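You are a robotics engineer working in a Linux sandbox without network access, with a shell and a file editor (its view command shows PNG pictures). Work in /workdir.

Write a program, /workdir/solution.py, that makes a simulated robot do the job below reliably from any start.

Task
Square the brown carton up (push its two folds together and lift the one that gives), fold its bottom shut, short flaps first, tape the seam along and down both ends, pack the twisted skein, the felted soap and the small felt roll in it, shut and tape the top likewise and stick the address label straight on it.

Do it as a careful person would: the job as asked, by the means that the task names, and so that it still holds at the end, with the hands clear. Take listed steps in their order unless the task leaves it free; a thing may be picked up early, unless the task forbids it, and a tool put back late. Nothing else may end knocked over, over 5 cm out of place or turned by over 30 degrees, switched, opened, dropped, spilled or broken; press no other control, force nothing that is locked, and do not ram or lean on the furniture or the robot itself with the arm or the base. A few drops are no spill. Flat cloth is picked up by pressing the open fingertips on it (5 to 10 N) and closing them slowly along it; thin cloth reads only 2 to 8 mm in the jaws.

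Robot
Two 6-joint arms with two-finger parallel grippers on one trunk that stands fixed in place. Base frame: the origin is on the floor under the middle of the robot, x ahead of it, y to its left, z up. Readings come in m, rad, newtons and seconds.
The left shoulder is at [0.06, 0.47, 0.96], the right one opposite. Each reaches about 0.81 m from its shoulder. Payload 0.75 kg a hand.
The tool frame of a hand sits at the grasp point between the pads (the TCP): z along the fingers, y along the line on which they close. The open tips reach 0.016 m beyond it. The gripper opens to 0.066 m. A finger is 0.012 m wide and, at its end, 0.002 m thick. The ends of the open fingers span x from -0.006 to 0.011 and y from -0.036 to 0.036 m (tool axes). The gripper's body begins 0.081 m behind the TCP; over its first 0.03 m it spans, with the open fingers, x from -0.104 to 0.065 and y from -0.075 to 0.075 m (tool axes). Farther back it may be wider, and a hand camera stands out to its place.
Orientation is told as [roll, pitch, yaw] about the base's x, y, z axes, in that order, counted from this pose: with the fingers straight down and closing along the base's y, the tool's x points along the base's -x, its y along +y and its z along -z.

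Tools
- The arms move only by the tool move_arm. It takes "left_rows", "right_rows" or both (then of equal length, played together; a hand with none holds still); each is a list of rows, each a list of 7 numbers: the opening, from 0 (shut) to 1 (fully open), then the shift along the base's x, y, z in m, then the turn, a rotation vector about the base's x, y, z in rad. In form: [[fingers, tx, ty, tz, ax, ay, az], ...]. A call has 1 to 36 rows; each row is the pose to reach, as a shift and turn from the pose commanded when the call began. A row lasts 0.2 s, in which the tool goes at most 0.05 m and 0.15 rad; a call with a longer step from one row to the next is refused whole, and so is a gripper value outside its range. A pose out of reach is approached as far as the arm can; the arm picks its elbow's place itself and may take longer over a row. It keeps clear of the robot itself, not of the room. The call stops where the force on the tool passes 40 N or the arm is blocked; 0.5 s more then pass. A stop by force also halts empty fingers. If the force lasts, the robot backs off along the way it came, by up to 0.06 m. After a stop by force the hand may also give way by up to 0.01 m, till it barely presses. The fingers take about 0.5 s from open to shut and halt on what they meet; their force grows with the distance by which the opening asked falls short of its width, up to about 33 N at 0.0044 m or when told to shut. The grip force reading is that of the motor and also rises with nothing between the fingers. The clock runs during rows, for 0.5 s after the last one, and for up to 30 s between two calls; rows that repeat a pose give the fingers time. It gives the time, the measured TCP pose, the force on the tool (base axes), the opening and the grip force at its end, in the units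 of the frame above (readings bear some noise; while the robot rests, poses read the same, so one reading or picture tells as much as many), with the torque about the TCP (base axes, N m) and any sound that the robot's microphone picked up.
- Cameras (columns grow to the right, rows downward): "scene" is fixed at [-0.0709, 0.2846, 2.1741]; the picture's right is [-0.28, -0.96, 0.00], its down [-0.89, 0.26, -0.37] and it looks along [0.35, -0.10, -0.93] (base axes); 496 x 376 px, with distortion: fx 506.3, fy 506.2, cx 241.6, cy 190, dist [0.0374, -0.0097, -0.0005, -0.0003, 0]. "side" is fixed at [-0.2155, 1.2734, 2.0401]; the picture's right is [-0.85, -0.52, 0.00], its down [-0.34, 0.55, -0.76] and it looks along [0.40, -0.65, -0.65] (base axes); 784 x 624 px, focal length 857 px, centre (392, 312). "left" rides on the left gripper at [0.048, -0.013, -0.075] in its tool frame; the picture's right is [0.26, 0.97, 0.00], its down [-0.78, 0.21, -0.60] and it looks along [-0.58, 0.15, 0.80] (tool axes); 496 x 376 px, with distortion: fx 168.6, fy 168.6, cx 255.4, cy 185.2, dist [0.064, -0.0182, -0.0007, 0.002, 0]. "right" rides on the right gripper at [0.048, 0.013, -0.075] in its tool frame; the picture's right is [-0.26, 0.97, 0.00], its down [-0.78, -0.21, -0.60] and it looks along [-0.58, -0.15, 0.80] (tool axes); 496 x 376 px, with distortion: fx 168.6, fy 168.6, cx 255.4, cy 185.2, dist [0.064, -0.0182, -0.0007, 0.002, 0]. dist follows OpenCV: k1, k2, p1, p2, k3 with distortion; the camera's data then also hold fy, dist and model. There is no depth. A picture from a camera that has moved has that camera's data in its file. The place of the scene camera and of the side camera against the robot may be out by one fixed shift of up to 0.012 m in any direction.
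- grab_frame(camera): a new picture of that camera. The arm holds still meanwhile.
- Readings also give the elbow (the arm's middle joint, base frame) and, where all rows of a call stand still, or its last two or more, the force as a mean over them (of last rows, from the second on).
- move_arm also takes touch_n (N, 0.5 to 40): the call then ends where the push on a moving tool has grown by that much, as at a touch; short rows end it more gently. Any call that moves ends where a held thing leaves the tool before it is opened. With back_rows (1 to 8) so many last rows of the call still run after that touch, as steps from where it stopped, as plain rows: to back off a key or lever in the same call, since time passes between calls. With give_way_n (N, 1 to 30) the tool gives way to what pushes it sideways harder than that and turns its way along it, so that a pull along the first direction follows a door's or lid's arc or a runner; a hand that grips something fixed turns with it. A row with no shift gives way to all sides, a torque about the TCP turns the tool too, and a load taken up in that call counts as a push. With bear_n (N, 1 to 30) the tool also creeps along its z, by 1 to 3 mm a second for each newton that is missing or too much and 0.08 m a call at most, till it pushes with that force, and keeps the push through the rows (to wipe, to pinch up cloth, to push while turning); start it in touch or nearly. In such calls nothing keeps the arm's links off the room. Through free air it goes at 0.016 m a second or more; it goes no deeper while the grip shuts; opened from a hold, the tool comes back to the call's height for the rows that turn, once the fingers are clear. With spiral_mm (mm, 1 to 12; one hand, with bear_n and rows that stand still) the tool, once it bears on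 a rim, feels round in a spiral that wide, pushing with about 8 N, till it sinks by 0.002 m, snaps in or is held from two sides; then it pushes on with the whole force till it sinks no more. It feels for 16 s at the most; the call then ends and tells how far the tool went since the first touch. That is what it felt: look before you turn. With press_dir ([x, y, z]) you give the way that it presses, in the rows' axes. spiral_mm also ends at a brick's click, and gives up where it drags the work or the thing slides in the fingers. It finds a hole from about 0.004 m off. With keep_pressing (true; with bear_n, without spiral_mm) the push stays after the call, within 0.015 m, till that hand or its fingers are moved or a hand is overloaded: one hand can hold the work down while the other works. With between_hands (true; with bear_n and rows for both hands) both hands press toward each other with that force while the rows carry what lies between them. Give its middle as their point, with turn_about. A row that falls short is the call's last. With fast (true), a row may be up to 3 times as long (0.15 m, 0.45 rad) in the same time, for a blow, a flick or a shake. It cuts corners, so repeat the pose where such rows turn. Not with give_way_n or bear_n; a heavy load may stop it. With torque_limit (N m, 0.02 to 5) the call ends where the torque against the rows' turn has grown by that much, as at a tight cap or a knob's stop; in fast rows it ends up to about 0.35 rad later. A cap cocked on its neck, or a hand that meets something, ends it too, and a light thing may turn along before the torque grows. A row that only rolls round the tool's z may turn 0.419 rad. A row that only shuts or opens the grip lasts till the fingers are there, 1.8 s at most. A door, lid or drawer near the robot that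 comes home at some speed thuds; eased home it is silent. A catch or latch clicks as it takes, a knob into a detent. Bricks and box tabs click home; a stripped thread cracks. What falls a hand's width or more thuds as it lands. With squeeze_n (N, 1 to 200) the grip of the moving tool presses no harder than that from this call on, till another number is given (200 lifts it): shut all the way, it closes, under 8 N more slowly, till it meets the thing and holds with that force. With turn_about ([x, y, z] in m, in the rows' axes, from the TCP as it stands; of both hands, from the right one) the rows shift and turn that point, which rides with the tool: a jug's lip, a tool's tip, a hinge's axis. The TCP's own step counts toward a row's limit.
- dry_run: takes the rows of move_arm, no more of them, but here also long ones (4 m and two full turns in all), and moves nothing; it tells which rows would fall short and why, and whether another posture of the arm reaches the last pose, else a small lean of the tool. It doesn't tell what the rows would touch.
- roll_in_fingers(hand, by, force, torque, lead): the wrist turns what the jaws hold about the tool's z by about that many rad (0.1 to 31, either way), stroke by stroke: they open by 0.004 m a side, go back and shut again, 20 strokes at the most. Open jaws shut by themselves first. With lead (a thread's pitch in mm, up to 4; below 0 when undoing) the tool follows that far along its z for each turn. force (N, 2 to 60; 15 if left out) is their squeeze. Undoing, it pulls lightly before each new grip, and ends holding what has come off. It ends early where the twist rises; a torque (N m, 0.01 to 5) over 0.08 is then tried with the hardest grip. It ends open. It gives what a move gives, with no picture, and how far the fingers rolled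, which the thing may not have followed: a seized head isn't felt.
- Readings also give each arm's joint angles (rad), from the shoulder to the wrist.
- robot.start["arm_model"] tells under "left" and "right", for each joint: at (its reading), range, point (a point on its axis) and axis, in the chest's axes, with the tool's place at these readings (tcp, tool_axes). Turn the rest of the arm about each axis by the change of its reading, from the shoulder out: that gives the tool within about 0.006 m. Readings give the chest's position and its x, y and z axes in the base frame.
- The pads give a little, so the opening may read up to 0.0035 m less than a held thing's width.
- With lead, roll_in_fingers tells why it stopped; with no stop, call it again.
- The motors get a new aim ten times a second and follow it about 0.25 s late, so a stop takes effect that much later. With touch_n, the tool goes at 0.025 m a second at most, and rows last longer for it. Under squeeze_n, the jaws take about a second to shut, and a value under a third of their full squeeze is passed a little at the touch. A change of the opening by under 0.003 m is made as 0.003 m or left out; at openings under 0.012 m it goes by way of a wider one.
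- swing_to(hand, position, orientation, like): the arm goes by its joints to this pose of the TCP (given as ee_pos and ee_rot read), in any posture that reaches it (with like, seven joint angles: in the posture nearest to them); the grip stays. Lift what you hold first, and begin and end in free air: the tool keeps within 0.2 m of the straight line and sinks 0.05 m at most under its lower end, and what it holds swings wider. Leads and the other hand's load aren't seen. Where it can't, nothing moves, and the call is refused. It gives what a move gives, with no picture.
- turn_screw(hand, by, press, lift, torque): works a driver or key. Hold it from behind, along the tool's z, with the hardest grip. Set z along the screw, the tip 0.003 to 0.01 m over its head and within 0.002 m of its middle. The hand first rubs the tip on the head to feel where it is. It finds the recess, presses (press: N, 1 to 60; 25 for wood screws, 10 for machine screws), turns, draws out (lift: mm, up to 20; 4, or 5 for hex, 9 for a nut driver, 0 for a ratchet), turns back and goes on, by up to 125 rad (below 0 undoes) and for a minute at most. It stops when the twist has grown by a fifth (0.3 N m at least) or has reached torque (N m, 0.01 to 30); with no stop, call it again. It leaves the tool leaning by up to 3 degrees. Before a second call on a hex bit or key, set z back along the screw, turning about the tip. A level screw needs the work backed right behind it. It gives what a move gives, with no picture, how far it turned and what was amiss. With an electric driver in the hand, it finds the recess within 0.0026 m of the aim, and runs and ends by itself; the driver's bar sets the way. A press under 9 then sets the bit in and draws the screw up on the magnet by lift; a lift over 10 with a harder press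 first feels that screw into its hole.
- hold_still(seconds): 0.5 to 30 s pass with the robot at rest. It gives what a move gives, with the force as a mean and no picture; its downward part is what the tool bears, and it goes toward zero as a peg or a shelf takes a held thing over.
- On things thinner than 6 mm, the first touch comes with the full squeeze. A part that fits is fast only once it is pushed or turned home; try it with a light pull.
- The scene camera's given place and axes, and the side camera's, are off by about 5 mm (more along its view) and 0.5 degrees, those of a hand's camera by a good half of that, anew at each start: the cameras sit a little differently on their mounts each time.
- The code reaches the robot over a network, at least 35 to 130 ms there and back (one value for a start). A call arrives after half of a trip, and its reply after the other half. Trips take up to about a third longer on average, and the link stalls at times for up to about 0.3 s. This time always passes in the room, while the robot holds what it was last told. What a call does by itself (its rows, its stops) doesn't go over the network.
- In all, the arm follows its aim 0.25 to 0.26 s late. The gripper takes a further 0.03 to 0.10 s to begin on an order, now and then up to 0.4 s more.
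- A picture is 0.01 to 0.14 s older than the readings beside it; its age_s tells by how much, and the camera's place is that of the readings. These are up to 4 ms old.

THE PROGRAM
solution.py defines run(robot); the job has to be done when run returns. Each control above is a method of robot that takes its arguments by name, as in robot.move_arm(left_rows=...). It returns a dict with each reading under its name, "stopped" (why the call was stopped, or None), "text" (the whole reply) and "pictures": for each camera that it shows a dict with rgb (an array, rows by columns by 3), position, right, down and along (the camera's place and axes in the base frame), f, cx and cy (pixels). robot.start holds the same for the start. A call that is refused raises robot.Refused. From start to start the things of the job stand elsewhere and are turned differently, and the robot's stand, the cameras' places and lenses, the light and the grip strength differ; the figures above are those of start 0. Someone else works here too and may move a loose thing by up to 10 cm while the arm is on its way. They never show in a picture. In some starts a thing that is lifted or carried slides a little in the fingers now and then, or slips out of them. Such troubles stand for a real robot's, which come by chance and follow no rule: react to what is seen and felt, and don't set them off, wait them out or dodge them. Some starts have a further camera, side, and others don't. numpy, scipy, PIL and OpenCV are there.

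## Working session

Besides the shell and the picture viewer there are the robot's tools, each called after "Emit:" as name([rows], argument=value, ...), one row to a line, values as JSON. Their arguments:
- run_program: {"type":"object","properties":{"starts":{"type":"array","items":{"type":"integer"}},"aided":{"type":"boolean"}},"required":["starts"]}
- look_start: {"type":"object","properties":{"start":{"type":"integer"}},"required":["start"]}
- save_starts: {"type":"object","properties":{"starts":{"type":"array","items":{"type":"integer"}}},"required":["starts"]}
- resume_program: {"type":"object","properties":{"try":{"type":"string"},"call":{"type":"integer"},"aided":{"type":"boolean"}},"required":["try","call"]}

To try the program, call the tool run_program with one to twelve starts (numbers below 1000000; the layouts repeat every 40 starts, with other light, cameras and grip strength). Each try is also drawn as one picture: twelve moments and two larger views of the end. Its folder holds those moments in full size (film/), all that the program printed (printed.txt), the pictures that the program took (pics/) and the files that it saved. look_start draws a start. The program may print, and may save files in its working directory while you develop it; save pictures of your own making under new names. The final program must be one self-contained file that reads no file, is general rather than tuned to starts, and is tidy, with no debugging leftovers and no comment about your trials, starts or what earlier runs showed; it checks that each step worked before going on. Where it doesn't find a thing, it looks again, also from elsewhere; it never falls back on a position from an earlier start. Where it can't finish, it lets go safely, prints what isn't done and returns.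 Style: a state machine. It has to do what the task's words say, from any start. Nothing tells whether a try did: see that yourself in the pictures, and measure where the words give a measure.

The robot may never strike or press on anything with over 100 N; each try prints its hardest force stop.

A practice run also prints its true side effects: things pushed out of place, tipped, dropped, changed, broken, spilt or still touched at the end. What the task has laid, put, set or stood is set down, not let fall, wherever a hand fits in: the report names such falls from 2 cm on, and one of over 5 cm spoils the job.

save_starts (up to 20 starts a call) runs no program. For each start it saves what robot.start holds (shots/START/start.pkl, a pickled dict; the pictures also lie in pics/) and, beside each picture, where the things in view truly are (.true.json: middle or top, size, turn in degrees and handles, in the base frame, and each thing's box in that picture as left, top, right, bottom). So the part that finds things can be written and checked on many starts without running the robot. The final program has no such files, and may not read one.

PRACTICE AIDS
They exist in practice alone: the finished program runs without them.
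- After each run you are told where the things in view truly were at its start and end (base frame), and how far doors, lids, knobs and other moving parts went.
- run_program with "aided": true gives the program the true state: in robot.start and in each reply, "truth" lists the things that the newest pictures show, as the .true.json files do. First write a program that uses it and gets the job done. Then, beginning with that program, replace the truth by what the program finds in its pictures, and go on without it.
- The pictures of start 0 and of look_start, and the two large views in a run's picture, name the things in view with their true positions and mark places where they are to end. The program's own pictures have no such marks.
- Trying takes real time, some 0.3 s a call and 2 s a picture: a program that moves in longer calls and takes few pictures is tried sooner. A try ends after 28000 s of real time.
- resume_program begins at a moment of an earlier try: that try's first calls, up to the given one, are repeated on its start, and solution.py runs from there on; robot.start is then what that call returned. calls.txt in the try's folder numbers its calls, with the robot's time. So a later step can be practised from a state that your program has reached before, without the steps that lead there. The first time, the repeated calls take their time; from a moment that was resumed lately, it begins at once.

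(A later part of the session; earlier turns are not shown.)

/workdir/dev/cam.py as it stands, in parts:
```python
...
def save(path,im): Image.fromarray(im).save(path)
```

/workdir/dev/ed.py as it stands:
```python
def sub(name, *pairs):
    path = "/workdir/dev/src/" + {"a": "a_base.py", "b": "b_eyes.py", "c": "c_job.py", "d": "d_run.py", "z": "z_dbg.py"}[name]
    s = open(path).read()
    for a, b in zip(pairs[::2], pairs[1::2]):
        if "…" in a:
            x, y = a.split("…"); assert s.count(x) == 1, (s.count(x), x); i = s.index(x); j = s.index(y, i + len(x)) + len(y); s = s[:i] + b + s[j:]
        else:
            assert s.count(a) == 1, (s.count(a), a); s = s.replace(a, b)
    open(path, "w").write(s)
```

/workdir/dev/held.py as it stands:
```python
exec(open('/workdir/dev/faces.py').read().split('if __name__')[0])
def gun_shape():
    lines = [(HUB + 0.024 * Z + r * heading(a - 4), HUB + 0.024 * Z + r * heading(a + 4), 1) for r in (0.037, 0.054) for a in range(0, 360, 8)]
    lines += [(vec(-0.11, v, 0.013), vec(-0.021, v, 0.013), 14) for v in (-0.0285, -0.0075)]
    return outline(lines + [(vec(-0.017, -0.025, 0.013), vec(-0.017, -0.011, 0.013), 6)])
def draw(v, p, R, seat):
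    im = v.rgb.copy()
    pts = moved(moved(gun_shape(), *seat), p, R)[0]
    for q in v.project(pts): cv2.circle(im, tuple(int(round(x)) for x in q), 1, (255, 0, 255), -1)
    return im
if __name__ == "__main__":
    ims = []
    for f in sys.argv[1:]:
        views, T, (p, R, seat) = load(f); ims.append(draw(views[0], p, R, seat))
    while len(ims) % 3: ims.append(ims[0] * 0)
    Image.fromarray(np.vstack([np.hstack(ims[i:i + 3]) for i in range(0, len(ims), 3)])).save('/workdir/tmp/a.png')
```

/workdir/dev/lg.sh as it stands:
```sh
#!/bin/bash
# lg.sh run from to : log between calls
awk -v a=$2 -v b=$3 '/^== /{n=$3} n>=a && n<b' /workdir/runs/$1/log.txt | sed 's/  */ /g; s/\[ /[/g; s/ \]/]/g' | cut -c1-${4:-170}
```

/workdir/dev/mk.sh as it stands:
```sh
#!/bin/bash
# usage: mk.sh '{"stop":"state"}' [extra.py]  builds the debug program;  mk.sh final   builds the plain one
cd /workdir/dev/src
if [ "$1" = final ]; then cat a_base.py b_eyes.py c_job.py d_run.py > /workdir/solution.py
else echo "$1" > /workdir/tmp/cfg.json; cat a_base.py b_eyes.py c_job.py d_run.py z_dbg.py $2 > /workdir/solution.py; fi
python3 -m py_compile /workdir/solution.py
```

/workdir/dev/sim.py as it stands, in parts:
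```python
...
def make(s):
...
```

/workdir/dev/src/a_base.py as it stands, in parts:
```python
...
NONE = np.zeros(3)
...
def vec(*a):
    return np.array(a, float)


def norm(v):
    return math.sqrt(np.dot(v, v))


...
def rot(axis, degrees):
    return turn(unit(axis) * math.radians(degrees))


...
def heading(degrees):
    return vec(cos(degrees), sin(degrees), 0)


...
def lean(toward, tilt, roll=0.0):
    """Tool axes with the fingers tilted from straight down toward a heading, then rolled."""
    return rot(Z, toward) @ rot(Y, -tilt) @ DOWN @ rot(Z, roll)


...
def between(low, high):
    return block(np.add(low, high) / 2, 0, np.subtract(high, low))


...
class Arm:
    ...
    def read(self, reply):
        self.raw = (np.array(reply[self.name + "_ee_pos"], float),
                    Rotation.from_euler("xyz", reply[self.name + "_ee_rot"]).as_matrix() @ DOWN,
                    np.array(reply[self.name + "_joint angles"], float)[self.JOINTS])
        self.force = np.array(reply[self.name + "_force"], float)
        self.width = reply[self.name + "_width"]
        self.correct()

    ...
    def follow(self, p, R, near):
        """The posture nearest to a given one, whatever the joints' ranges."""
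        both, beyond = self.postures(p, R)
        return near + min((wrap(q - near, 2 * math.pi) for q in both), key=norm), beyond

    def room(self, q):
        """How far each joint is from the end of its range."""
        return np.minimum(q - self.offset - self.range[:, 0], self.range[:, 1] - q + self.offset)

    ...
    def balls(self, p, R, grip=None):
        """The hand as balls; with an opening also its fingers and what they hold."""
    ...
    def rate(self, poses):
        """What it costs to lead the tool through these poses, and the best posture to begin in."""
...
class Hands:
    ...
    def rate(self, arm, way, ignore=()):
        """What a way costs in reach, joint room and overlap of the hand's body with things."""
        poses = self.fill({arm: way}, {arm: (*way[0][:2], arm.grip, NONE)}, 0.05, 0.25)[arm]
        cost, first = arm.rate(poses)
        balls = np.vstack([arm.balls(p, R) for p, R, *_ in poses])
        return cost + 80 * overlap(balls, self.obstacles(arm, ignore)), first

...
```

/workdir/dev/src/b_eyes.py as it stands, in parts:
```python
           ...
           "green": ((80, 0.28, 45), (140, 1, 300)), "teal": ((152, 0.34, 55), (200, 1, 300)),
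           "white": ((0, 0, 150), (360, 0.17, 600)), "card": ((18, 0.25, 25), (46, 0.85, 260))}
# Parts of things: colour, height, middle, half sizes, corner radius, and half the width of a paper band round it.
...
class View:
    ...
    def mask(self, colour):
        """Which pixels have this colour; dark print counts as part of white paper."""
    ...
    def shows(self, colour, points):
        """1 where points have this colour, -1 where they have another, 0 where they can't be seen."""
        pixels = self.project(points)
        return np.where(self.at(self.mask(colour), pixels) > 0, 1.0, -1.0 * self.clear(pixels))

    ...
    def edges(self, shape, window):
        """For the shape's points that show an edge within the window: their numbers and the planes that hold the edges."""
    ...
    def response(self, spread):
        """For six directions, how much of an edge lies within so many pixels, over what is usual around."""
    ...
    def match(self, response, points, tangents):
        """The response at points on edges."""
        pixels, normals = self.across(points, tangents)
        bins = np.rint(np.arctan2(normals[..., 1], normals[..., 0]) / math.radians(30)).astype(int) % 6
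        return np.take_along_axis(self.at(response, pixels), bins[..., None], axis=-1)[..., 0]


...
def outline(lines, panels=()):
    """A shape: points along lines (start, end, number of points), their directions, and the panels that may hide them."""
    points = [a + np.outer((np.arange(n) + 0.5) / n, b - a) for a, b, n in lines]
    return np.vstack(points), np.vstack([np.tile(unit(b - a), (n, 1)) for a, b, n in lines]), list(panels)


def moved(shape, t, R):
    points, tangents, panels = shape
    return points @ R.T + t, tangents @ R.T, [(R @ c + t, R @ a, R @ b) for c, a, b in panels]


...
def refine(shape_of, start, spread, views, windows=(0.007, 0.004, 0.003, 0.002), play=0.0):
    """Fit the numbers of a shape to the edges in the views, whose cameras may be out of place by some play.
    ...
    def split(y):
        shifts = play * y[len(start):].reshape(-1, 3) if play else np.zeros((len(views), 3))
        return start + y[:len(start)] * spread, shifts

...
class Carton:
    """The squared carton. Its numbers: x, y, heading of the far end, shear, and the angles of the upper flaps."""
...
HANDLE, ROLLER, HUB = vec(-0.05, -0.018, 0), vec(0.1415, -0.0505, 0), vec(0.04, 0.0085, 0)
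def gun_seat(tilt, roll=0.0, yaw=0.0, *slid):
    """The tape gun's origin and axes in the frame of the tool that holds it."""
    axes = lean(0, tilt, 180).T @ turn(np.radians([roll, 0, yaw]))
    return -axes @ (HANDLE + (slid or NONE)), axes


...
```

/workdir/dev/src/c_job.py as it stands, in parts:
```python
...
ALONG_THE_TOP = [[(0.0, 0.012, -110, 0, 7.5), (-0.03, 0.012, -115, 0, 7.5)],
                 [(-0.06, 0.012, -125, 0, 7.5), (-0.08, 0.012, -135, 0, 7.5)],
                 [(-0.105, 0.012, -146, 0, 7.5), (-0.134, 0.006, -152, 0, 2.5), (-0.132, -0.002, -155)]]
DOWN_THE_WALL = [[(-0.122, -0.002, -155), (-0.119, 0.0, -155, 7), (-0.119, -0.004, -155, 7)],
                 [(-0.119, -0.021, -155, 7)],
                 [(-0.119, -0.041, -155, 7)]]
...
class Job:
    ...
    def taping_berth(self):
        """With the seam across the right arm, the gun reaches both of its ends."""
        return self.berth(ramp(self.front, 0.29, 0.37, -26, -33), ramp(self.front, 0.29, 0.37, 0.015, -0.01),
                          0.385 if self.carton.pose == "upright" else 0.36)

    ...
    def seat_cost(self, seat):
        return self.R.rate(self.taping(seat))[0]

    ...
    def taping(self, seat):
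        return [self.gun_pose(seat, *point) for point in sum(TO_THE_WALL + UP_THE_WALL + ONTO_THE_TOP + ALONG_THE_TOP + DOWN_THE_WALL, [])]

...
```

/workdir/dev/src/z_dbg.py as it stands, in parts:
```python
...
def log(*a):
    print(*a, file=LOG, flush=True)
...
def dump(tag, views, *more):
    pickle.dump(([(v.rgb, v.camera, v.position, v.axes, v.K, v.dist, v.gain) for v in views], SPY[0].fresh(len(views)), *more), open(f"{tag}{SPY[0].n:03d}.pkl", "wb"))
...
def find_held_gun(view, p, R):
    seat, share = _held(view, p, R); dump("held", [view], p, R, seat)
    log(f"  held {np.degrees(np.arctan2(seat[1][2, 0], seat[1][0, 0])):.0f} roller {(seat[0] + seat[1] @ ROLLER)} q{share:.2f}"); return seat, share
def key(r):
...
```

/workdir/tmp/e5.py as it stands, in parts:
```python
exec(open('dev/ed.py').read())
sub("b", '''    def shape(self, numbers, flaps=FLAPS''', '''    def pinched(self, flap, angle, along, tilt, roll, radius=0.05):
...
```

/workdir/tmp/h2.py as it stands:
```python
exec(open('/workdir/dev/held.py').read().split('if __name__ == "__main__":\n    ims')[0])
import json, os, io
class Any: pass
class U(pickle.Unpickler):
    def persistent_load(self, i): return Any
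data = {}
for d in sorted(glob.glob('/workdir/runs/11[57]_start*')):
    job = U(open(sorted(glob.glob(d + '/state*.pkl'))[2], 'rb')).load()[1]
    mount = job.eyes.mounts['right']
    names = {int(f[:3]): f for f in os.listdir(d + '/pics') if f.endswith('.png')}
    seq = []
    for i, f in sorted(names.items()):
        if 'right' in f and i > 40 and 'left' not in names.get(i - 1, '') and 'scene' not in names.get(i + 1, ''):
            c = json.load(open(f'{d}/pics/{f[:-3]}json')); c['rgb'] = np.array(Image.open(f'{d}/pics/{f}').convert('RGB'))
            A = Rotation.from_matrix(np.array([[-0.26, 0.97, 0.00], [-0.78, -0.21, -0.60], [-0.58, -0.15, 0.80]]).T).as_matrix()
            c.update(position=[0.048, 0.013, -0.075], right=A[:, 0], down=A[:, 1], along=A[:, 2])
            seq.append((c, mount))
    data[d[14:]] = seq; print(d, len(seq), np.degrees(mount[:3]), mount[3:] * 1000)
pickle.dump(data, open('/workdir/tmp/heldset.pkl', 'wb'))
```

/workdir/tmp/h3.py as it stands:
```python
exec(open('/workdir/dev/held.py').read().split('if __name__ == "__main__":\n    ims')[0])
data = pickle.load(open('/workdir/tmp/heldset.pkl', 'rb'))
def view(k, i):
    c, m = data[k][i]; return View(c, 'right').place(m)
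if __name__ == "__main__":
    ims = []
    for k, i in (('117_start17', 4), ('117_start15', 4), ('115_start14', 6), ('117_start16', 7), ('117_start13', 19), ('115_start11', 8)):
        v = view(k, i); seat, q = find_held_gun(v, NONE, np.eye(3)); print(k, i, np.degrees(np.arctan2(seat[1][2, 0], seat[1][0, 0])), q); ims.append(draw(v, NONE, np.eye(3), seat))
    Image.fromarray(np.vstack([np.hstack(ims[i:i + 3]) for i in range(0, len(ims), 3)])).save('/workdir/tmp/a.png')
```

```bash
cd /workdir && cat dev/sim.py; cat tmp/p1.py; cat dev/lay.py | head -30
```

```text
"""Kinematic stand-in for the robot: follows commands exactly, no pictures."""
exec(open('/workdir/dev/off.py').read()); exec(open('/workdir/dev/src/c_job.py').read())
np.set_printoptions(precision=2)
OUT = []
def _go(self, ways, step=0.03, swing=0.11, **k):
    ways = {arm: [way] if isinstance(way, tuple) else list(way) for arm, way in ways.items()}
    rows = self.fill(ways, {arm: (*arm.aim, arm.grip, arm.push) for arm in ways}, step, swing)
    who = sys._getframe(1).f_code.co_name; miss = {a: 0 for a in ways}; hit = 0; sing = {a: 9 for a in ways}; room = 0
    for i in range(len(next(iter(rows.values())))):
        for arm in ways:
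            p, A, arm.grip, arm.push = rows[arm][i]; miss[arm] = max(miss[arm], arm.ik(p, A)[1]); arm.row(p, A, 5); arm.p, arm.R = arm.aim; arm.q = arm.aim_q; sing[arm] = min(sing[arm], abs(arm.q[4]))
            room = max(room, overlap(arm.balls(*arm.aim), self.solid['table'] + self.solid['stand']), overlap(arm.balls(*arm.aim, 0), self.solid['stand']))
        hit = max(hit, overlap(self.L.balls(*self.L.aim), self.R.blocks()))
    for arm in ways:
        if miss[arm] > 0.004: OUT.append(f"!{who} {arm.name[0]} short {miss[arm]:.3f}")
        if sing[arm] < 0.15: OUT.append(f'!{who} {arm.name[0]} sing {sing[arm]:.2f}')
    if room > 0: OUT.append(f'!{who} room {room:.3f}')
    if hit > 0.004: OUT.append(f"!{who} hands {hit:.3f}")
Hands.go = _go
_choose = Hands.choose
def choose(self, arm, *a, **k):
    r = _choose(self, arm, *a, **k); OUT.append(f"{arm.name[0]}{[round(float(v), 3) if abs(v) < 1 and v else int(v) for v in r[0]]}{r[2]:.1f}".replace(" ", "")); return r
Hands.choose = choose
WIDTH = [0.003]
_jaws = Hands.jaws
def jaws(self, arms, grip, push=None):
    _jaws(self, arms, grip, push)
    for a in arms: a.width = max(grip * JAWS, WIDTH[0])
Hands.jaws = jaws
def watch(self, *arms, **k):
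    if arms: self.hands.travel({arm: self.lookout(arm, self.carton.middle) for arm in arms})
    self.solid["carton"] = self.carton.blocks()
Job.watch = watch
Job.locate = lambda *a, **k: True
Job.stands_still = lambda *a, **k: True
NAMES = dict(skein='twisted skein', roll='small felt roll', soap='felted soap', gun='teal tape gun', label='address label')
def make(s):
    job = Job(Fake(pickle.load(open(f'/workdir/shots/{s}/start.pkl', 'rb')))); T = lay.things(s)
    job.front = T['leaflet']['centre'][0] - 0.385 if 'leaflet' in T else 0.3
    job.solid["back"] = [between((job.front + 0.35, -0.02, 0), (1, 0.7, 1.04)), between((job.front + 0.49, -1, 0), (1, 1, 1.1))]
    for k, n in NAMES.items():
        if n in T: job.note(k, vec(*T[n]['centre'][:2], T[n]['yaw'] + 90 * (k == 'label')))
        else: job.solid[k] = []
    OUT.clear(); JOB[0] = job; return job

def flip(self, arm, q):
    arm.aim, arm.aim_q = arm.pose(q), q; arm.p, arm.R = arm.aim; OUT.append("flip" + arm.name[0])
Hands.flip = flip
TILT = [0]; JOB = [None]
def find_held_gun(*a):
    return (gun_seat(TILT[0]) if TILT[0] else JOB[0].seat), 1
Eyes.look = lambda *a: None
_rt = Job.roll_tape
def rt(self, st):
    _rt(self, st); self.hands.heard = "snap"; return 9
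Job.roll_tape = rt
exec(open('/workdir/dev/sim.py').read())
job=make(4)
job.solid['gun']=[]; job.places['gun']=vec(0.5,-0.4,0)
plat=[between((-0.5,-0.7,0),(0.185,0.7,0.833))]
def clear(balls):
    m,a,h=plat[0]; out=np.abs(balls[:,:3]-m)-h
    return (np.linalg.norm(np.maximum(out,0),axis=1)+np.minimum(out.max(axis=1),0)-balls[:,3]).min()
print(sorted(round(make(s).front,2) for s in range(40)))
for pose in ("bottom up","upright"):
  for front,dy in ((0.25,0),(0.25,0.05),(0.33,0),(0.33,0.05),(0.37,0),(0.37,0.05)):
    job.front=front; job.carton=Carton(pose,0,0,0); b=job.taping_berth()+vec(0,dy,0); job.carton=Carton(pose,*b); out=[]
    for pitch,depth in ((-148,-0.046),(-155,-0.04),(-162,-0.04)):
        ALONG_THE_TOP[2]=[(-0.105, 0.012, -146, 0, 7.5), (-0.134, 0.006, (pitch-148)/2, 0, 2.5), (-0.132, -0.003, pitch)]
        DOWN_THE_WALL[:]=[[(-0.119,-0.002,pitch),(-0.119,depth,pitch)]]
        costs={t:job.seat_cost(gun_seat(t)) for t in range(20,46,5)}; t=min(costs,key=costs.get); seat=gun_seat(t)
        job.R.load=np.array([(*(seat[0] + seat[1] @ part), radius) for part, radius in ((HUB, 0.058), (ROLLER - 0.02 * X, 0.035), (HANDLE - 0.09 * X, 0.018))])
        way=job.taping(seat); q=job.R.rate(way)[1]; qs=[]
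        for p,R,*_ in way: q,_=job.R.follow(p,R,q); qs.append(q)
        qs=np.array(qs); c=min(clear(job.R.balls(p,R,0.3)) for p,R,*_ in way)
        out.append(f"t{t} c{costs[t]:.1f} q5 {np.abs(qs[:,4]).min():.2f} room {min(job.R.room(q).min() for q in qs):.2f} clr {c*1000:.0f}")
    print(pose[0],front,b.round(2),' | '.join(out))
import json, numpy as np, math
def things(s):
    T={}
    for c in ('side','scene','left','right'):
        try:
            for t in json.load(open(f'/workdir/shots/{s}/pics/000_{c}.true.json'))['things']: T.setdefault(t['name'],t)
        except FileNotFoundError: pass
    return T
def H(d): return np.array([math.cos(math.radians(d)),math.sin(math.radians(d))])
def rect(c,yaw,l,w):
    u=H(yaw);v=H(yaw+90)
    return np.array([np.array(c[:2])+a*l/2*u+b*w/2*v for a in np.linspace(-1,1,15) for b in np.linspace(-1,1,7)])
def gunpts(t):
    u=H(t['yaw']);v=H(t['yaw']+90);c=np.array(t['centre'][:2])
    P=[c+0.04*u+0.0085*v+0.054*H(a) for a in range(0,360,15)]+[c+a*u+(-0.018+b)*v for a in np.linspace(-0.155,-0.02,10) for b in (-0.013,0.013)]+[c+0.1415*u-0.0505*v+0.014*H(a) for a in range(0,360,60)]+[c+0.13*u-0.025*v]
    return np.array(P)
if __name__=='__main__':
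  for s in range(40):
    T=things(s); c=T['brown carton']; e=H(c['yaw']); n=H(c['yaw']+90); C=np.array(c['centre'][:2])
    items=np.vstack([rect(T[k]['centre'],T[k]['yaw'],*T[k]['size'][:2]) for k in ('twisted skein','felted soap','small felt roll') if k in T])
    if 'teal tape gun' not in T or 'address label' not in T: print(s,C,c['yaw'],'hidden',[k for k in ('teal tape gun','address label') if k not in T]); continue
    g=gunpts(T['teal tape gun'])
    def clear(P,side,band):
        a=(P-C)@e; b=(P-C)@n
        m=np.abs(b)<band
        if not m.any(): return 0.3
        return min(0.3,(-0.105-a[m].max()) if side<0 else (a[m].min()-0.245))
    print(s,C,int(c['yaw']),'L %.3f %.3f  R %.3f %.3f'%(clear(items,-1,0.05),clear(items,-1,0.125),clear(g,1,0.05),clear(g,1,0.125)),'gun',T['teal tape gun']['centre'][:2],int(T['teal tape gun']['yaw']),'lab',T['address label']['centre'][:2] if 'address label' in T else None,int(T['address label']['yaw']),'leaf',T['leaflet']['centre'][:2],int(T['leaflet']['yaw']))

_things = things
```

```bash
cd /workdir && cat > tmp/e6.py <<'E'
exec(open('dev/ed.py').read())
sub("b", '''def gun_seat(tilt, roll=0.0…    return gun_seat(*x), share
''', '''def gun_seat(tilt, twist=0.0, roll=0.0, *slid):
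    """The tape gun's origin and axes in the frame of the tool that holds it."""
    axes = rot(Z, twist) @ lean(0, tilt, 180).T @ rot(X, roll)
    return -axes @ (HANDLE + (slid or NONE)), axes


def find_held_gun(view, p, R):
    """The tape gun's seat in the tool at p, R, and how well it shows: roughly by its colours, then by its edges."""
    def ring(radius, z=0.0235, angles=range(0, 361, 8)):
        return np.array([HUB + z * Z + radius * heading(a) for a in angles])

    def shown(colour, points):
        seats = [gun_seat(*guess) for guess in guesses]
        return view.shows(colour, np.array([p + (origin + points @ axes.T) @ R.T for origin, axes in seats])).sum(axis=1)

    rims = ring(0.0364), ring(0.053), ring(0.053, -0.0238, range(137, 200, 6))
    lines = [(a, b, 1) for rim in rims for a, b in zip(rim, rim[1:])]
    lines += [(vec(-0.144, y, 0.0136), vec(-0.022, y, 0.0136), 20) for y in (-0.0288, -0.0088)]
    shape = outline(lines + [(vec(x, -0.025, 0.0136), vec(x, -0.013, 0.0136), 6) for x in (-0.1496, -0.0185)])
    view.robot[:] = 0
    guesses = [(tilt, twist, 0, slid, 0, 0) for tilt in range(4, 61, 3) for twist in range(-18, 19, 3) for slid in (-0.008, 0.002, 0.012)]
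    teal = np.vstack([ring(0.022), ring(0.032), np.linspace(vec(-0.145, -0.0188, 0.0136), vec(-0.022, -0.0188, 0.0136), 60)])
    scores = shown("teal", teal) + shown("tape", np.vstack([ring(0.041), ring(0.05)])) - 0.3 * np.abs(guesses)[:, 1]
    x, share = refine(lambda x: moved(moved(shape, *gun_seat(*x)), p, R), guesses[np.argmax(scores)], (8, 5, 2, 0.01, 0.002, 0.005),
                      [view], (0.008, 0.005, 0.003, 0.002, 0.0015))
    return gun_seat(*x), share
''', '''"white": ((0, 0, 150), (360, 0.17, 600)), "card": ((18, 0.25, 25), (46, 0.85, 260))}''',
'''"white": ((0, 0, 150), (360, 0.17, 600)), "card": ((18, 0.25, 25), (46, 0.85, 260)),
           "tape": ((12, 0.55, 40), (46, 1, 400))}''')
E
python3 tmp/e6.py
sed -i 's/seq.append((c, mount))/seq.append((c, mount, job.eyes.gains["right"]))/' tmp/h2.py && python3 tmp/h2.py >/dev/null
sed -i "s/c, m = data\[k\]\[i\]; return View(c, 'right').place(m)/c, m, g = data[k][i]; return View(c, 'right', None, g).place(m)/" tmp/h3.py
cat > tmp/h5.py <<'E'
exec(open('/workdir/tmp/h3.py').read().split('if __name__ == "__main__":\n    ims')[0])
for k, seq in data.items():
    out = []; t0 = time.time(); qs = []
    for i in range(len(seq)):
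        seat, q = find_held_gun(view(k, i), NONE, np.eye(3)); qs.append(q)
        tw = np.degrees(np.arctan2(seat[1][1, 0], seat[1][0, 0]))
        out.append(f"{np.degrees(np.arcsin(seat[1][2, 0])):.0f}" + (f"/{tw:.0f}" if abs(tw) > 2.5 else "") + (f"(q{q:.2f})" if q < 0.7 else ""))
    print(k, f"{(time.time() - t0) / len(seq):.2f}s q{np.mean(qs):.2f}", " ".join(out))
E
python3 tmp/h5.py
```

```text
115_start11 0.14s q0.80 54 54 36 36 35 35 35/-4 32/-6 33 32 34 34 33 33 33/5 33/4
115_start12 0.14s q0.81 50/-3(q0.58) 42 41 41 41 41/-3 42 41 41 41 41 41 43/3 45/5 44 44 44 44 44 45/-4 45 45 45 45 45 45 47/3 50/5
115_start13 0.15s q0.75 55 55 31 30 30 30/-3 28/-5 30 30 29 30 30 31 32/4 28/8 -6/-4(q0.51) 35 35 34/-3 31/-7 18(q0.62) 31 32 32 32 31 32/5 30/5 12/8(q0.54) 37 36 36 34/-6 30/-10 14(q0.62) 16(q0.65) 31 23/-6(q0.64) 29/-5 30 31/3 23/6(q0.68) 21/6(q0.65) 31 31 30 27/-7 25/-11 23/-12 52(q0.42) 22 14/-6(q0.63)
115_start14 0.14s q0.80 56 56 29 33 30 29 28/-3 29 30 29 32/-6(q0.69) 29 30 32/3 33/4 56 56 36 36 35 35 35/-3 36 36 36 36 37 37 36/4 35/5
115_start8 0.15s q0.78 40 50/-9(q0.57) 40 40 40 40 41 41 41 41 40 41 41 41/4
115_start9 0.15s q0.81 41 42 42 41 41 41 42 43 42 42 42 42 43/3 43/4 41 41 41 41 40 41/-3 41 41 41 41 42 41 43/3 43/4
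117_start13 0.15s q0.78 52 52 20 26 24 21 24/-7 8(q0.64) 23 8(q0.65) 23 24 24 23/7 23/8 22/8 22/9 22/9 22/9 21/10 21/10 21/11 20/12 20/12 20/9 21/8 28 28 27 25/-7 23/-11 11(q0.65) 19 22/-6 21/-6 22/-6 21 21/6 21/6 21/6 21/8 21/8 21/8 20/9 20/9 20/10 19/11 19/11 16/10(q0.68) 56 56 35 36 35 35 35/-5 34 34 34 34 35 35 32/8 31/11 30/8
117_start15 0.15s q0.81 55 56 56 55 55 54/-5 54/-6 56 56 55 55 56 56 57/7 57/7 57/6
117_start16 0.15s q0.80 57 57 47 46 45 44/-5 42/-9 41/-10 34 56 56 47 50 46 45/-3 43/-7 43/-8 45/-4 46/-5 45/-6 45/-6 45/-6 49 49/8 45/13 44/13
117_start17 0.15s q0.79 42 54/-3(q0.53) 42 42 41 41/-3 42 43 42 42 42 42 43/4 44/8 44/7 43 43 43 43 43 43/-3 43 43 43 43 44 43 48/5 48/6 49/5
117_start19 0.15s q0.81 55 55 42 40 40 40 40/-3 39/-3 41 41 41 41 41 41 43/4 44/6 45/4 55 55 55 55 54/-3 53/-5 55 55 54 54 55 55 57/5 57/5 57/5
117_start48 0.15s q0.82 56 56 41 40 40 39/-3 38/-6 38 39 39 40 39 39 42/6 43/7 40/9 57 57 46 46 45 45/-3 45/-6 46 47 47 47 48 48 54/6 52/6 54/5
```

```bash
cd /workdir && cat > tmp/h6.py <<'E'
exec(open('/workdir/tmp/h3.py').read().split('if __name__ == "__main__":\n    ims')[0])
ims = []
for k, i in eval(sys.argv[1]):
    v = view(k, i); seat, q = find_held_gun(v, NONE, np.eye(3)); im = draw(v, NONE, np.eye(3), seat)
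    m = np.dstack([v.mask('tape') * 255, v.mask('teal') * 255, v.mask('teal') * 0]).astype(np.uint8)
    ims.append(np.vstack([im[:, :340], m[:, :340]])); print(v.gain)
Image.fromarray(np.hstack(ims)).save('/workdir/tmp/a.png')
E
python3 tmp/h6.py "[('115_start12',0),('117_start17',1),('117_start13',7),('115_start13',20)]"
```

```text
[1.1 1.1 1.3]
[1.  1.  1.1]
[1.  1.  1.2]
[1.  1.  1.2]
```

View /workdir/tmp/a.png

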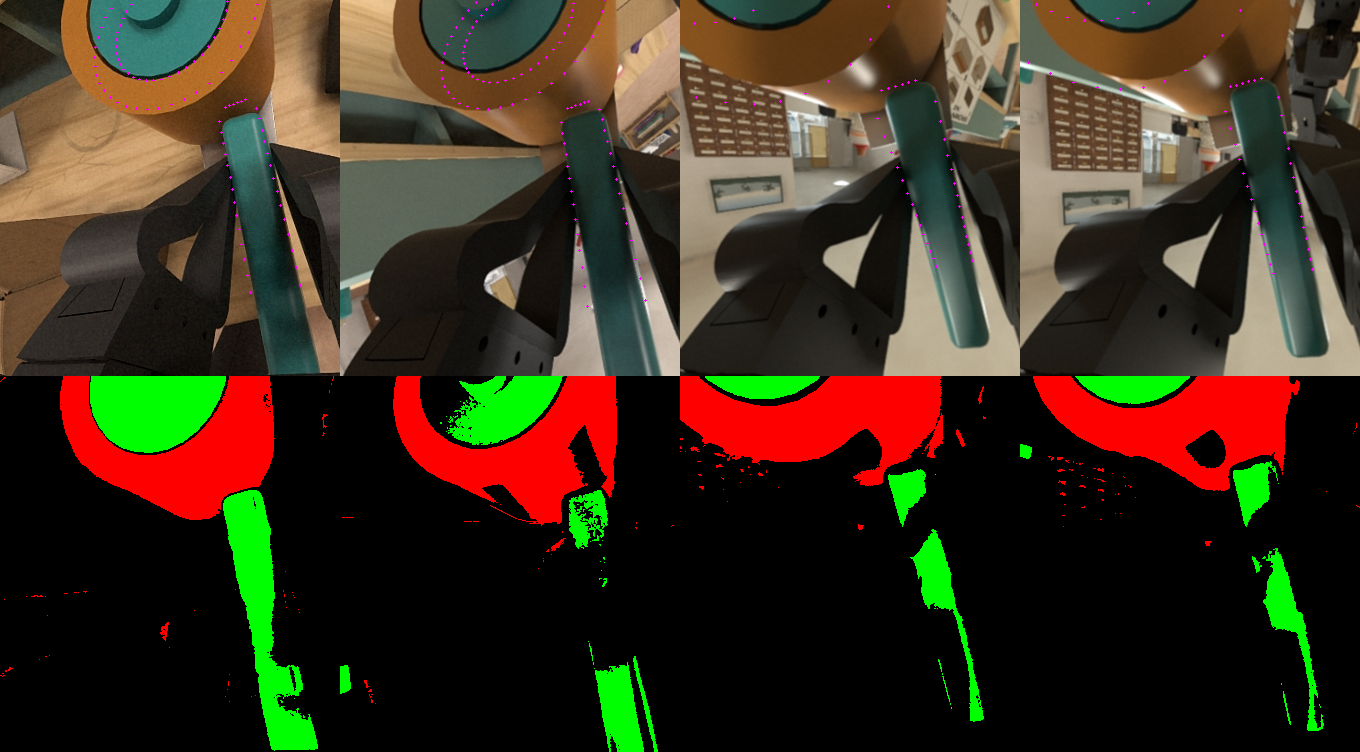

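```bash
cd /workdir && cat > tmp/e6.py <<'E'
exec(open('dev/ed.py').read())
sub("b", '''def find_held_gun(view, p, R):…    return gun_seat(*x), share
''', '''def find_held_gun(view, p, R):
    """The tape gun's seat in the tool at p, R, and how well it shows."""
    def rim(radius, z, angles=range(0, 360, 8)):
        return [(HUB + z * Z + radius * heading(a - 4), HUB + z * Z + radius * heading(a + 4), 1) for a in angles]

    def seated(numbers):
        return moved(moved(shape, *gun_seat(*numbers)), p, R)

    shape = outline(rim(0.0364, 0.0235) + rim(0.053, 0.0235) + rim(0.053, -0.0238, range(140, 200, 6))
                    + [(vec(-0.144, y, 0.0136), vec(-0.022, y, 0.0136), 20) for y in (-0.0288, -0.0088)]
                    + [(vec(x, -0.025, 0.0136), vec(x, -0.013, 0.0136), 6) for x in (-0.1496, -0.0185)])
    view.robot[:] = 0
    guesses = [(tilt, twist, 0, slid, 0, 0) for tilt in range(10, 61, 3) for twist in range(-15, 16, 3) for slid in (-0.006, 0.002, 0.01)]
    points, tangents, _ = map(np.array, zip(*map(seated, guesses)))
    guess = guesses[np.argmax(view.match(view.response(3), points, tangents).sum(axis=1))]
    numbers, share = refine(seated, guess, (8, 5, 1.5, 0.01, 0.002, 0.005), [view], (0.008, 0.005, 0.003, 0.002, 0.0015))
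    return gun_seat(*numbers), share
''', '''(46, 0.85, 260)),
           "tape": ((12, 0.55, 40), (46, 1, 400))}''', '''(46, 0.85, 260))}''')
E
python3 tmp/e6.py; python3 tmp/h5.py
```

```text
115_start11 0.12s q0.80 54 54 36 35 35 35 34/-4 32/-6 33 32 33 33 33 33 33/5 32/4
115_start12 0.12s q0.82 41 42 41 42 41 41/-3 41 41 41 41 41 41 42/3 44/5 44 44 44 44 44 44/-3 45 45 45 45 45 45 46/3 51/5
115_start13 0.12s q0.80 55 55 30 30 30 29/-3 28/-5 29 28 28 28 29 29 28/5 26/8 35 35 35 34/-3 31/-6 30 31 31 31 30 31 31/5 30/5 37 37 36 36 33/-6 30/-10 30 30 30 30 29/-5 29 28/3 27/5 28/4 31/3 30 29 27/-7 24/-10 23/-12 22 21 19
115_start14 0.12s q0.82 56 56 29 28 29 28 28/-3 28 28 28 28 28 29 30/4 26/7 56 56 35 36 35 35 35/-3 36 36 36 36 37 36 37/4 34/5
115_start8 0.12s q0.80 40 41 40 40 40 40 41 40 40 41 40 40 41 41/4
115_start9 0.12s q0.81 41 42 42 41 41 41 42 43 42 42 41 42 42/3 42/5 41 41 41 41 40 41 41 41 41 41 42 41 42/3 42/4
117_start13 0.12s q0.79 52 52 26 26 26 25/-4 24/-7 24 23 23 23 23 24 23/7 23/8 22/8 22/9 22/9 22/9 21/10 21/10 21/11 20/12 19/12 22/9 22/8 28 28 27 25/-7 23/-11 22 21 22/-6 21/-5 22/-5 22 21/6 21/6 21/7 21/8 21/8 21/8 20/9 20/9 19/10 19/11 19/11 19/9 56 56 35 36 35 35 35/-5 34 34 34 34 34 35 31/9 27/12 29/8
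117_start15 0.12s q0.81 55 56 56 56 55 54/-4 54/-5 55 56 55 55 56 56 58/6 58/6 58/6
117_start16 0.12s q0.81 57 57 47 45 45 43/-4 41/-9 41/-10 34 56 57 47 46 46 44/-3 43/-7 43/-8 45/-4 45/-5 44/-5 44/-5 44/-5 48 50/8 45/13 43/13
117_start17 0.12s q0.80 41 42 42 42 41 41/-3 42 43 42 42 42 42 43/4 44/8 45/7 43 43 43 43 43 43/-3 43 43 43 43 44 43 48/5 49/5 49/5
117_start19 0.12s q0.81 55 55 41 40 40 40 40/-3 39/-3 41 40 40 41 41 41 43/4 44/6 46/4 55 55 55 55 54/-3 53/-5 54 54 54 54 54 55 57/4 57/5 58/5
117_start48 0.11s q0.82 56 56 41 40 40 39/-3 38/-5 38 39 39 40 39 39 42/6 43/7 40/9 57 57 46 46 45 45/-3 45/-6 46 47 46 47 47 48 53/6 52/6 54/5
```

```bash
cd /workdir && python3 - <<'E'
exec(open('dev/ed.py').read())
sub("z", '''log(f"  held {np.degrees(np.arctan2(seat[1][2, 0], seat[1][0, 0])):.0f} roller''', '''log(f"  held {np.degrees(np.arcsin(seat[1][2, 0])):.0f}/{np.degrees(np.arctan2(seat[1][1, 0], seat[1][0, 0])):.0f} roller''', '''dump("held", [view], p, R, seat)''', '''(share < 0.7) and dump("held", [view], p, R, seat)''')
E
dev/mk.sh '{"stop":"put_gun","max":1,"peek":["roll_tape"],"every":3,"cams":["scene"]}'; cat dev/rp.sh dev/tp.sh
```

```text
#!/bin/bash
grep -A2 "roll_tape:\|tape:\|held" /workdir/runs/$1/log.txt | grep "tape:\|^      \|heard\|held" | grep -v REACH | sed 's/  */ /g; s/ [fblr][tb]-\?[0-9.]*//g; s/W[b0-9.]* //g; s/ [lr] \[[^]]*\]//g; s/ w0.0/ w/; s/ [0-9]*s [a-z_]*:[0-9]*//; s/\[ /[/g; s/\. / /g; s/ F\[[^]]*\]//; s/ roller \[[^ ]* \([^ ]*\) [^]]*\]/ \1/; s/ t90//; s/ROLLER //; s/heard//; s/ g[0-9]*//; s/0\.\([0-9]\{3\}\)/\1/g' | paste -sd' ' | sed 's/ \[\([0-9]*\)\]/\n\1/g; s/  */ /g' | cut -c1-190
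#!/bin/bash
/workdir/dev/lg.sh $1 $2 $3 150 | grep -v "travel\|^ fit\|spot\|REACH\|FIT" | sed 's/ w0.0\([0-9]*\)/ w\1/; s/ [0-9]*s roll_tape:[0-9]*//; s/ F\[[^]]*\]//; s/ roller \[[^ ]* \([^ ]*\) [^]]*\] q.*/ \1/; s/ r \[[^]]*\]//' | paste -sd'|' | sed 's/| heard/ H/g; s/| rips/ n/g; s/| held/ h/g' | tr '|' '\n'
```

Emit:
resume_program(try="117_start13", call=158, aided=true)

```text
start 13: the program ran to its end; ended at 334 s after 52 calls; force stops 0; side effects: order gun is still touched; picture: runs/119_start13/film.png
truly, at the start (base frame, m): brown carton middle [0.443, 0.173, 0.742], turned -70.0 degrees; twisted skein middle [0.484, 0.596, 0.758], turned 59.0 degrees; brown carton inside top [0.401, 0.158, 0.813], turned -70.0 degrees; felted soap middle [0.47, 0.378, 0.756], turned 27.0 degrees; small felt roll middle [0.594, 0.383, 0.759], turned -94.0 degrees; address label middle [0.596, -0.326, 0.815], turned -115.0 degrees; brown carton back bottom flap middle [0.411, 0.012, 0.751], turned to 0.0 degrees (shut 90.0, open 0.0); brown carton front bottom flap middle [0.362, 0.143, 0.742], turned to 0.0 degrees (shut 90.0, open 0.0); brown carton left bottom flap middle [0.353, 0.177, 0.748], turned to 0.0 degrees (shut 90.0, open 0.0); brown carton back wall middle [0.492, 0.042, 0.751], turned to 178.0 degrees (shut 90.0, open 0.0); brown carton left wall middle [0.431, 0.206, 0.748], turned to 2.0 degrees (shut 90.0, open 0.0); brown carton back top flap middle [0.573, 0.072, 0.751], turned to 0.0 degrees (shut 90.0, open 0.0); brown carton front top flap middle [0.524, 0.203, 0.742], turned to 0.0 degrees (shut 90.0, open 0.0); brown carton left top flap middle [0.508, 0.235, 0.748], turned to 0.0 degrees (shut 90.0, open 0.0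); teal tape gun middle [0.591, -0.128, 0.769], turned 9.0 degrees; leaflet middle [0.716, 0.388, 0.887], turned -86.0 degrees
truly, at the end (base frame, m): brown carton middle [0.371, -0.012, 0.861], turned -30.0 degrees; twisted skein middle [0.484, 0.596, 0.758], turned 59.0 degrees; brown carton inside top [0.407, 0.05, 0.906], turned -30.0 degrees; felted soap middle [0.47, 0.378, 0.756], turned 27.0 degrees; small felt roll middle [0.594, 0.383, 0.759], turned -94.0 degrees; address label middle [0.596, -0.326, 0.815], turned -115.0 degrees; teal tape gun middle [0.233, 0.154, 1.15], turned -29.0 degrees; brown carton back bottom flap middle [0.431, 0.078, 0.912], turned to 90.3 degrees (shut 90.0, open 0.0); brown carton back wall middle [0.449, 0.109, 0.861], turned to 92.8 degrees (shut 90.0, open 0.0); brown carton right bottom flap middle [0.472, 0.014, 0.908], turned to 90.0 degrees (shut 90.0, open 0.0); brown carton left bottom flap middle [0.348, 0.083, 0.908], turned to 90.0 degrees (shut 90.0, open 0.0); brown carton front bottom flap middle [0.389, 0.019, 0.912], turned to 90.3 degrees (shut 90.0, open 0.0); brown carton back top flap middle [0.449, 0.109, 0.775], turned to 1.5 degrees (shut 90.0, open 0.0); brown carton left wall middle [0.318, 0.102, 0.861], turned to 87.2 degrees (shut 90.0, open 0.0); brown carton left top flap middle [0.317, 0.103, 0.779], turned to -0.8 degrees (shut 90.0, open 0.0); leaflet middle [0.716, 0.388, 0.887], turned -86.0 degrees
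truly, parts that move: brown carton back bottom flap turns from 90 (shut) to 0 (open) degrees: 0 at the start, 0 to 90.3 on the way, 90.3 at the end; brown carton front bottom flap turns from 90 (shut) to 0 (open) degrees: 0 at the start, 0 to 90.3 on the way, 90.3 at the end; brown carton left bottom flap turns from 90 (shut) to 0 (open) degrees: 0 at the start, 0 to 90 on the way, 90 at the end; brown carton back wall turns from 90 (shut) to 0 (open) degrees: 178 at the start, 92.8 to 178 on the way, 92.8 at the end; brown carton left wall turns from 90 (shut) to 0 (open) degrees: 2 at the start, 2 to 87.2 on the way, 87.2 at the end; brown carton back top flap turns from 90 (shut) to 0 (open) degrees: 0 at the start, 0 to 1.9 on the way, 1.5 at the end; brown carton front top flap turns from 90 (shut) to 0 (open) degrees: 0 at the start, 0 to 0 on the way, 0 at the end; brown carton left top flap turns from 90 (shut) to 0 (open) degrees: 0 at the start, -0.9 to 0 on the way, -0.8 at the end
resumed 118_start13/state158.key tape 0.001
tape@158 put_gun@195 -> put_gun
```

```bash
cd /workdir && dev/rp.sh 119_start13 | head -40
```

```text
 held 25/-0 033 q0.78 
161 e[0 -1 1] r1 w216 T0.16 c [368, -015, 0.86] -31 t89 [142 0 -36.] psi -82 err [2 0 1.] axis -0.8 -1.1 held 26/-0 033 q0.78 
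163 e[-15 15 -8] r5 w224 T0.79 rip c [368, -015, 0.86] -31 t89 [124 1 -53.] psi -86 err [-11 6 5.] axis 2.9 -0.5 held 25/-4 021 q0.79 
165 e[-15 17 -8] r6 w23 T0.62 rip c [368, -015, 0.86] -31 t89 [124 2 -11.] psi -97 err [-8 8 3.] axis 3.1 0.7 held 24/-8 009 q0.81 
167 e[-4 0 5] r1 w216 T0.29 rip, rip c [368, -015, 0.86] -31 t89 [67 1 10.] psi -108 err [22 -11 8.] axis -0.2 -1.3 held 24/0 035 q0.80 
169 e[-3 -5 0] r0 w216 T0.35 rip c [368, -015, 0.86] -31 t89 [69 -5 10.] psi -116 err [1 1 2.] axis -0.2 -0.4 held 23/1 035 q0.80 
171 e[0 -6 0] r1 w216 T0.13 rip c [368, -015, 0.86] -31 t89 [38 -3 10.] psi -111 err [-1 -1 2.] axis -0.2 -0.6 
172 e[0 0 1] r0 w518 rip held 23/0 034 q0.81 
177 e[8 0 -4] r4 w216 T0.45 rip, rip c [369, -012, 0.86] -31 [-5 2 11.] psi -120 err [-5 3 1.] axis 0.1 0.2 held 23/-1 031 q0.81 
179 e[5 -2 -8] r4 w216 T0.44 rip, rip, rip c [369, -012, 0.86] -31 [-60 1 9.] psi -139 err [-5 -1 2.] axis 0.8 0.8 held 24/-2 029 q0.80 
181 e[2 0 -3] r2 w216 T0.54 rip, rip c [369, -012, 0.86] -31 [-133 1 -18.] psi -151 err [1 -1 7.] axis -0.9 0.0 held 24/-0 033 q0.80 
183 e[21 -1 -13] r4 w23 T0.76 c [369, -012, 0.86] -31 [-119 -0 -48.] psi -145 err [14 -2 20.] axis -4.4 0.2 held 23/7 055 q0.79 
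185 e[20 -4 -11] r6 w246 T0.98 snap, rip c [0.37, -013, 861] -31 [-121 -4 -63.] psi -144 err [13 1 16.] axis -5.5 -0.1 held 20/12 072 q0.78 
187 e[11 -5 -13] r5 w255 T1.10 c [371, -014, 861] -30 [-119 -3 -77.] psi -148 err [5 1 10.] axis -4.4 -0.0 held 19/14 079 q0.78 
189 e[9 -2 -7] r5 w255 T1.01 rip c [371, -014, 861] -30 [-117 2 -25.] psi -150 err [-1 2 1.] axis -3.3 -0.4 held 19/15 079 q0.78 
191 e[10 -2 3] r6 w255 T1.05 c [371, -014, 861] -30 [-117 4 -35.] psi -150 err [-1 3 2.] axis -3.6 -1.2 held 19/15 079 q0.78 
193 e[10 -4 5] r6 w255 T1.15 rip c [371, -014, 861] -30 [-117 4 -54.] psi -149 err [-2 1 3.] axis -2.8 -1.4 
194 e[2 -3 -1] r2 w246 T0.31 snap 
195 e[1 1 -1] r0 w658
```

```bash
cd /workdir && cat > tmp/p2.py <<'E'
exec(open('/workdir/dev/sim.py').read())
job=make(4)
job.solid['gun']=[]; job.places['gun']=vec(0.5,-0.4,0)
plat=[between((-0.5,-0.7,0),(0.185,0.7,0.833))]
def clear(balls):
    m,a,h=plat[0]; out=np.abs(balls[:,:3]-m)-h
    return (np.linalg.norm(np.maximum(out,0),axis=1)+np.minimum(out.max(axis=1),0)-balls[:,3]).min()
for pose in ("bottom up","upright"):
  for front,dy in ((0.25,0),(0.25,0.05),(0.33,0),(0.33,0.05),(0.37,0),(0.37,0.05)):
    job.front=front; job.carton=Carton(pose,0,0,0); b=job.taping_berth()+vec(0,dy,0); job.carton=Carton(pose,*b); out=[]
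    for top,pitch,depth in ((-155,-155,-0.041),(-163,-152,-0.052),(-168,-152,-0.052)):
        ALONG_THE_TOP[2]=[(-0.105, 0.012, -146, 0, 7.5), (-0.134, 0.006, (top-148)/2, 0, 2.5), (-0.132, -0.003, top)]
        DOWN_THE_WALL[:]=[[(-0.119,-0.008,top),(-0.119,depth,pitch)]]
        costs={t:job.seat_cost(gun_seat(t)) for t in range(20,56,5)}; t=min(costs,key=costs.get); seat=gun_seat(t)
        job.R.load=np.array([(*(seat[0] + seat[1] @ part), radius) for part, radius in ((HUB, 0.058), (ROLLER - 0.02 * X, 0.035), (HANDLE - 0.09 * X, 0.018))])
        way=job.taping(seat); q=job.R.rate(way)[1]; qs=[]; bs=[]
        for p,R,*_ in way: q,be=job.R.follow(p,R,q); qs.append(q); bs.append(be)
        qs=np.array(qs); c=min(clear(job.R.balls(p,R,0.3)) for p,R,*_ in way)
        out.append(f"t{t} q5 {np.abs(qs[:,4]).min():.2f} room {min(job.R.room(q).min() for q in qs):.2f} bey {max(bs)*1000:.0f} clr {c*1000:.0f}")
        if top==-163: cc=' '.join(f'{v:.1f}' for v in costs.values())
    print(pose[0],front,b.round(2),' | '.join(out), '|', cc)
E
python3 tmp/p2.py
```

```text
b 0.25 [  0.36   0.02 -26.  ] t40 q5 0.62 room 0.46 bey -39 clr 36 | t40 q5 0.62 room 0.36 bey -33 clr 30 | t40 q5 0.62 room 0.30 bey -30 clr 30 | 1.8 1.0 0.5 0.4 0.4 0.5 1.0 3.0
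b 0.25 [  0.36   0.07 -26.  ] t30 q5 0.41 room 0.37 bey -25 clr 36 | t30 q5 0.41 room 0.28 bey -19 clr 30 | t30 q5 0.41 room 0.22 bey -15 clr 30 | 1.4 0.6 0.5 0.8 2.6 4.6 6.7 8.8
b 0.33 [  0.42   0.   -29.5 ] t35 q5 0.49 room 0.50 bey -35 clr 87 | t35 q5 0.49 room 0.43 bey -35 clr 83 | t35 q5 0.49 room 0.37 bey -35 clr 78 | 1.7 0.9 0.5 0.4 0.4 0.7 2.0 3.9
b 0.33 [  0.42   0.05 -29.5 ] t30 q5 0.43 room 0.36 bey -24 clr 87 | t30 q5 0.43 room 0.27 bey -18 clr 83 | t30 q5 0.43 room 0.21 bey -15 clr 76 | 1.3 0.6 0.5 0.8 2.6 4.6 6.7 8.8
b 0.37 [  0.46  -0.01 -33.  ] t35 q5 0.52 room 0.46 bey -21 clr 100 | t35 q5 0.52 room 0.38 bey -21 clr 99 | t35 q5 0.52 room 0.33 bey -21 clr 78 | 1.6 0.7 0.5 0.4 0.7 1.8 3.7 5.6
b 0.37 [  0.46   0.04 -33.  ] t25 q5 0.31 room 0.36 bey -25 clr 93 | t25 q5 0.31 room 0.29 bey -22 clr 94 | t25 q5 0.31 room 0.23 bey -19 clr 75 | 1.1 0.5 0.7 2.0 4.0 6.1 8.1 10.2
u 0.25 [  0.38   0.02 -26.  ] t45 q5 0.56 room 0.31 bey -38 clr 17 | t45 q5 0.56 room 0.22 bey -28 clr 12 | t40 q5 0.42 room 0.21 bey -38 clr 10 | 2.2 2.3 1.4 0.6 0.4 0.4 0.7 1.9
u 0.25 [  0.38   0.07 -26.  ] t35 q5 0.37 room 0.23 bey -23 clr 17 | t35 q5 0.37 room 0.13 bey -12 clr 12 | t30 q5 0.22 room 0.13 bey -22 clr 7 | 2.4 1.7 0.8 0.7 1.8 3.8 5.8 7.8
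u 0.33 [  0.42   0.   -29.5 ] t45 q5 0.57 room 0.29 bey -33 clr 35 | t45 q5 0.57 room 0.19 bey -22 clr 33 | t40 q5 0.43 room 0.19 bey -33 clr 10 | 2.2 2.1 1.3 0.6 0.4 0.4 0.9 2.6
u 0.33 [  0.42   0.05 -29.5 ] t35 q5 0.38 room 0.20 bey -17 clr 30 | t30 q5 0.23 room 0.17 bey -22 clr 28 | t30 q5 0.23 room 0.10 bey -16 clr 7 | 1.8 1.6 0.7 1.0 2.5 4.5 6.5 8.5
u 0.37 [  0.46  -0.01 -33.  ] t40 q5 0.45 room 0.30 bey -33 clr 33 | t40 q5 0.45 room 0.21 bey -28 clr 32 | t40 q5 0.45 room 0.14 bey -22 clr 10 | 2.4 2.1 1.1 0.6 0.4 0.7 1.9 4.0
u 0.37 [  0.46   0.04 -33.  ] t30 q5 0.26 room 0.20 bey -20 clr 27 | t30 q5 0.26 room 0.11 bey -10 clr 28 | t30 q5 0.26 room 0.03 bey -4 clr 7 | 1.8 1.5 0.8 2.0 3.9 5.9 7.9 9.9
```

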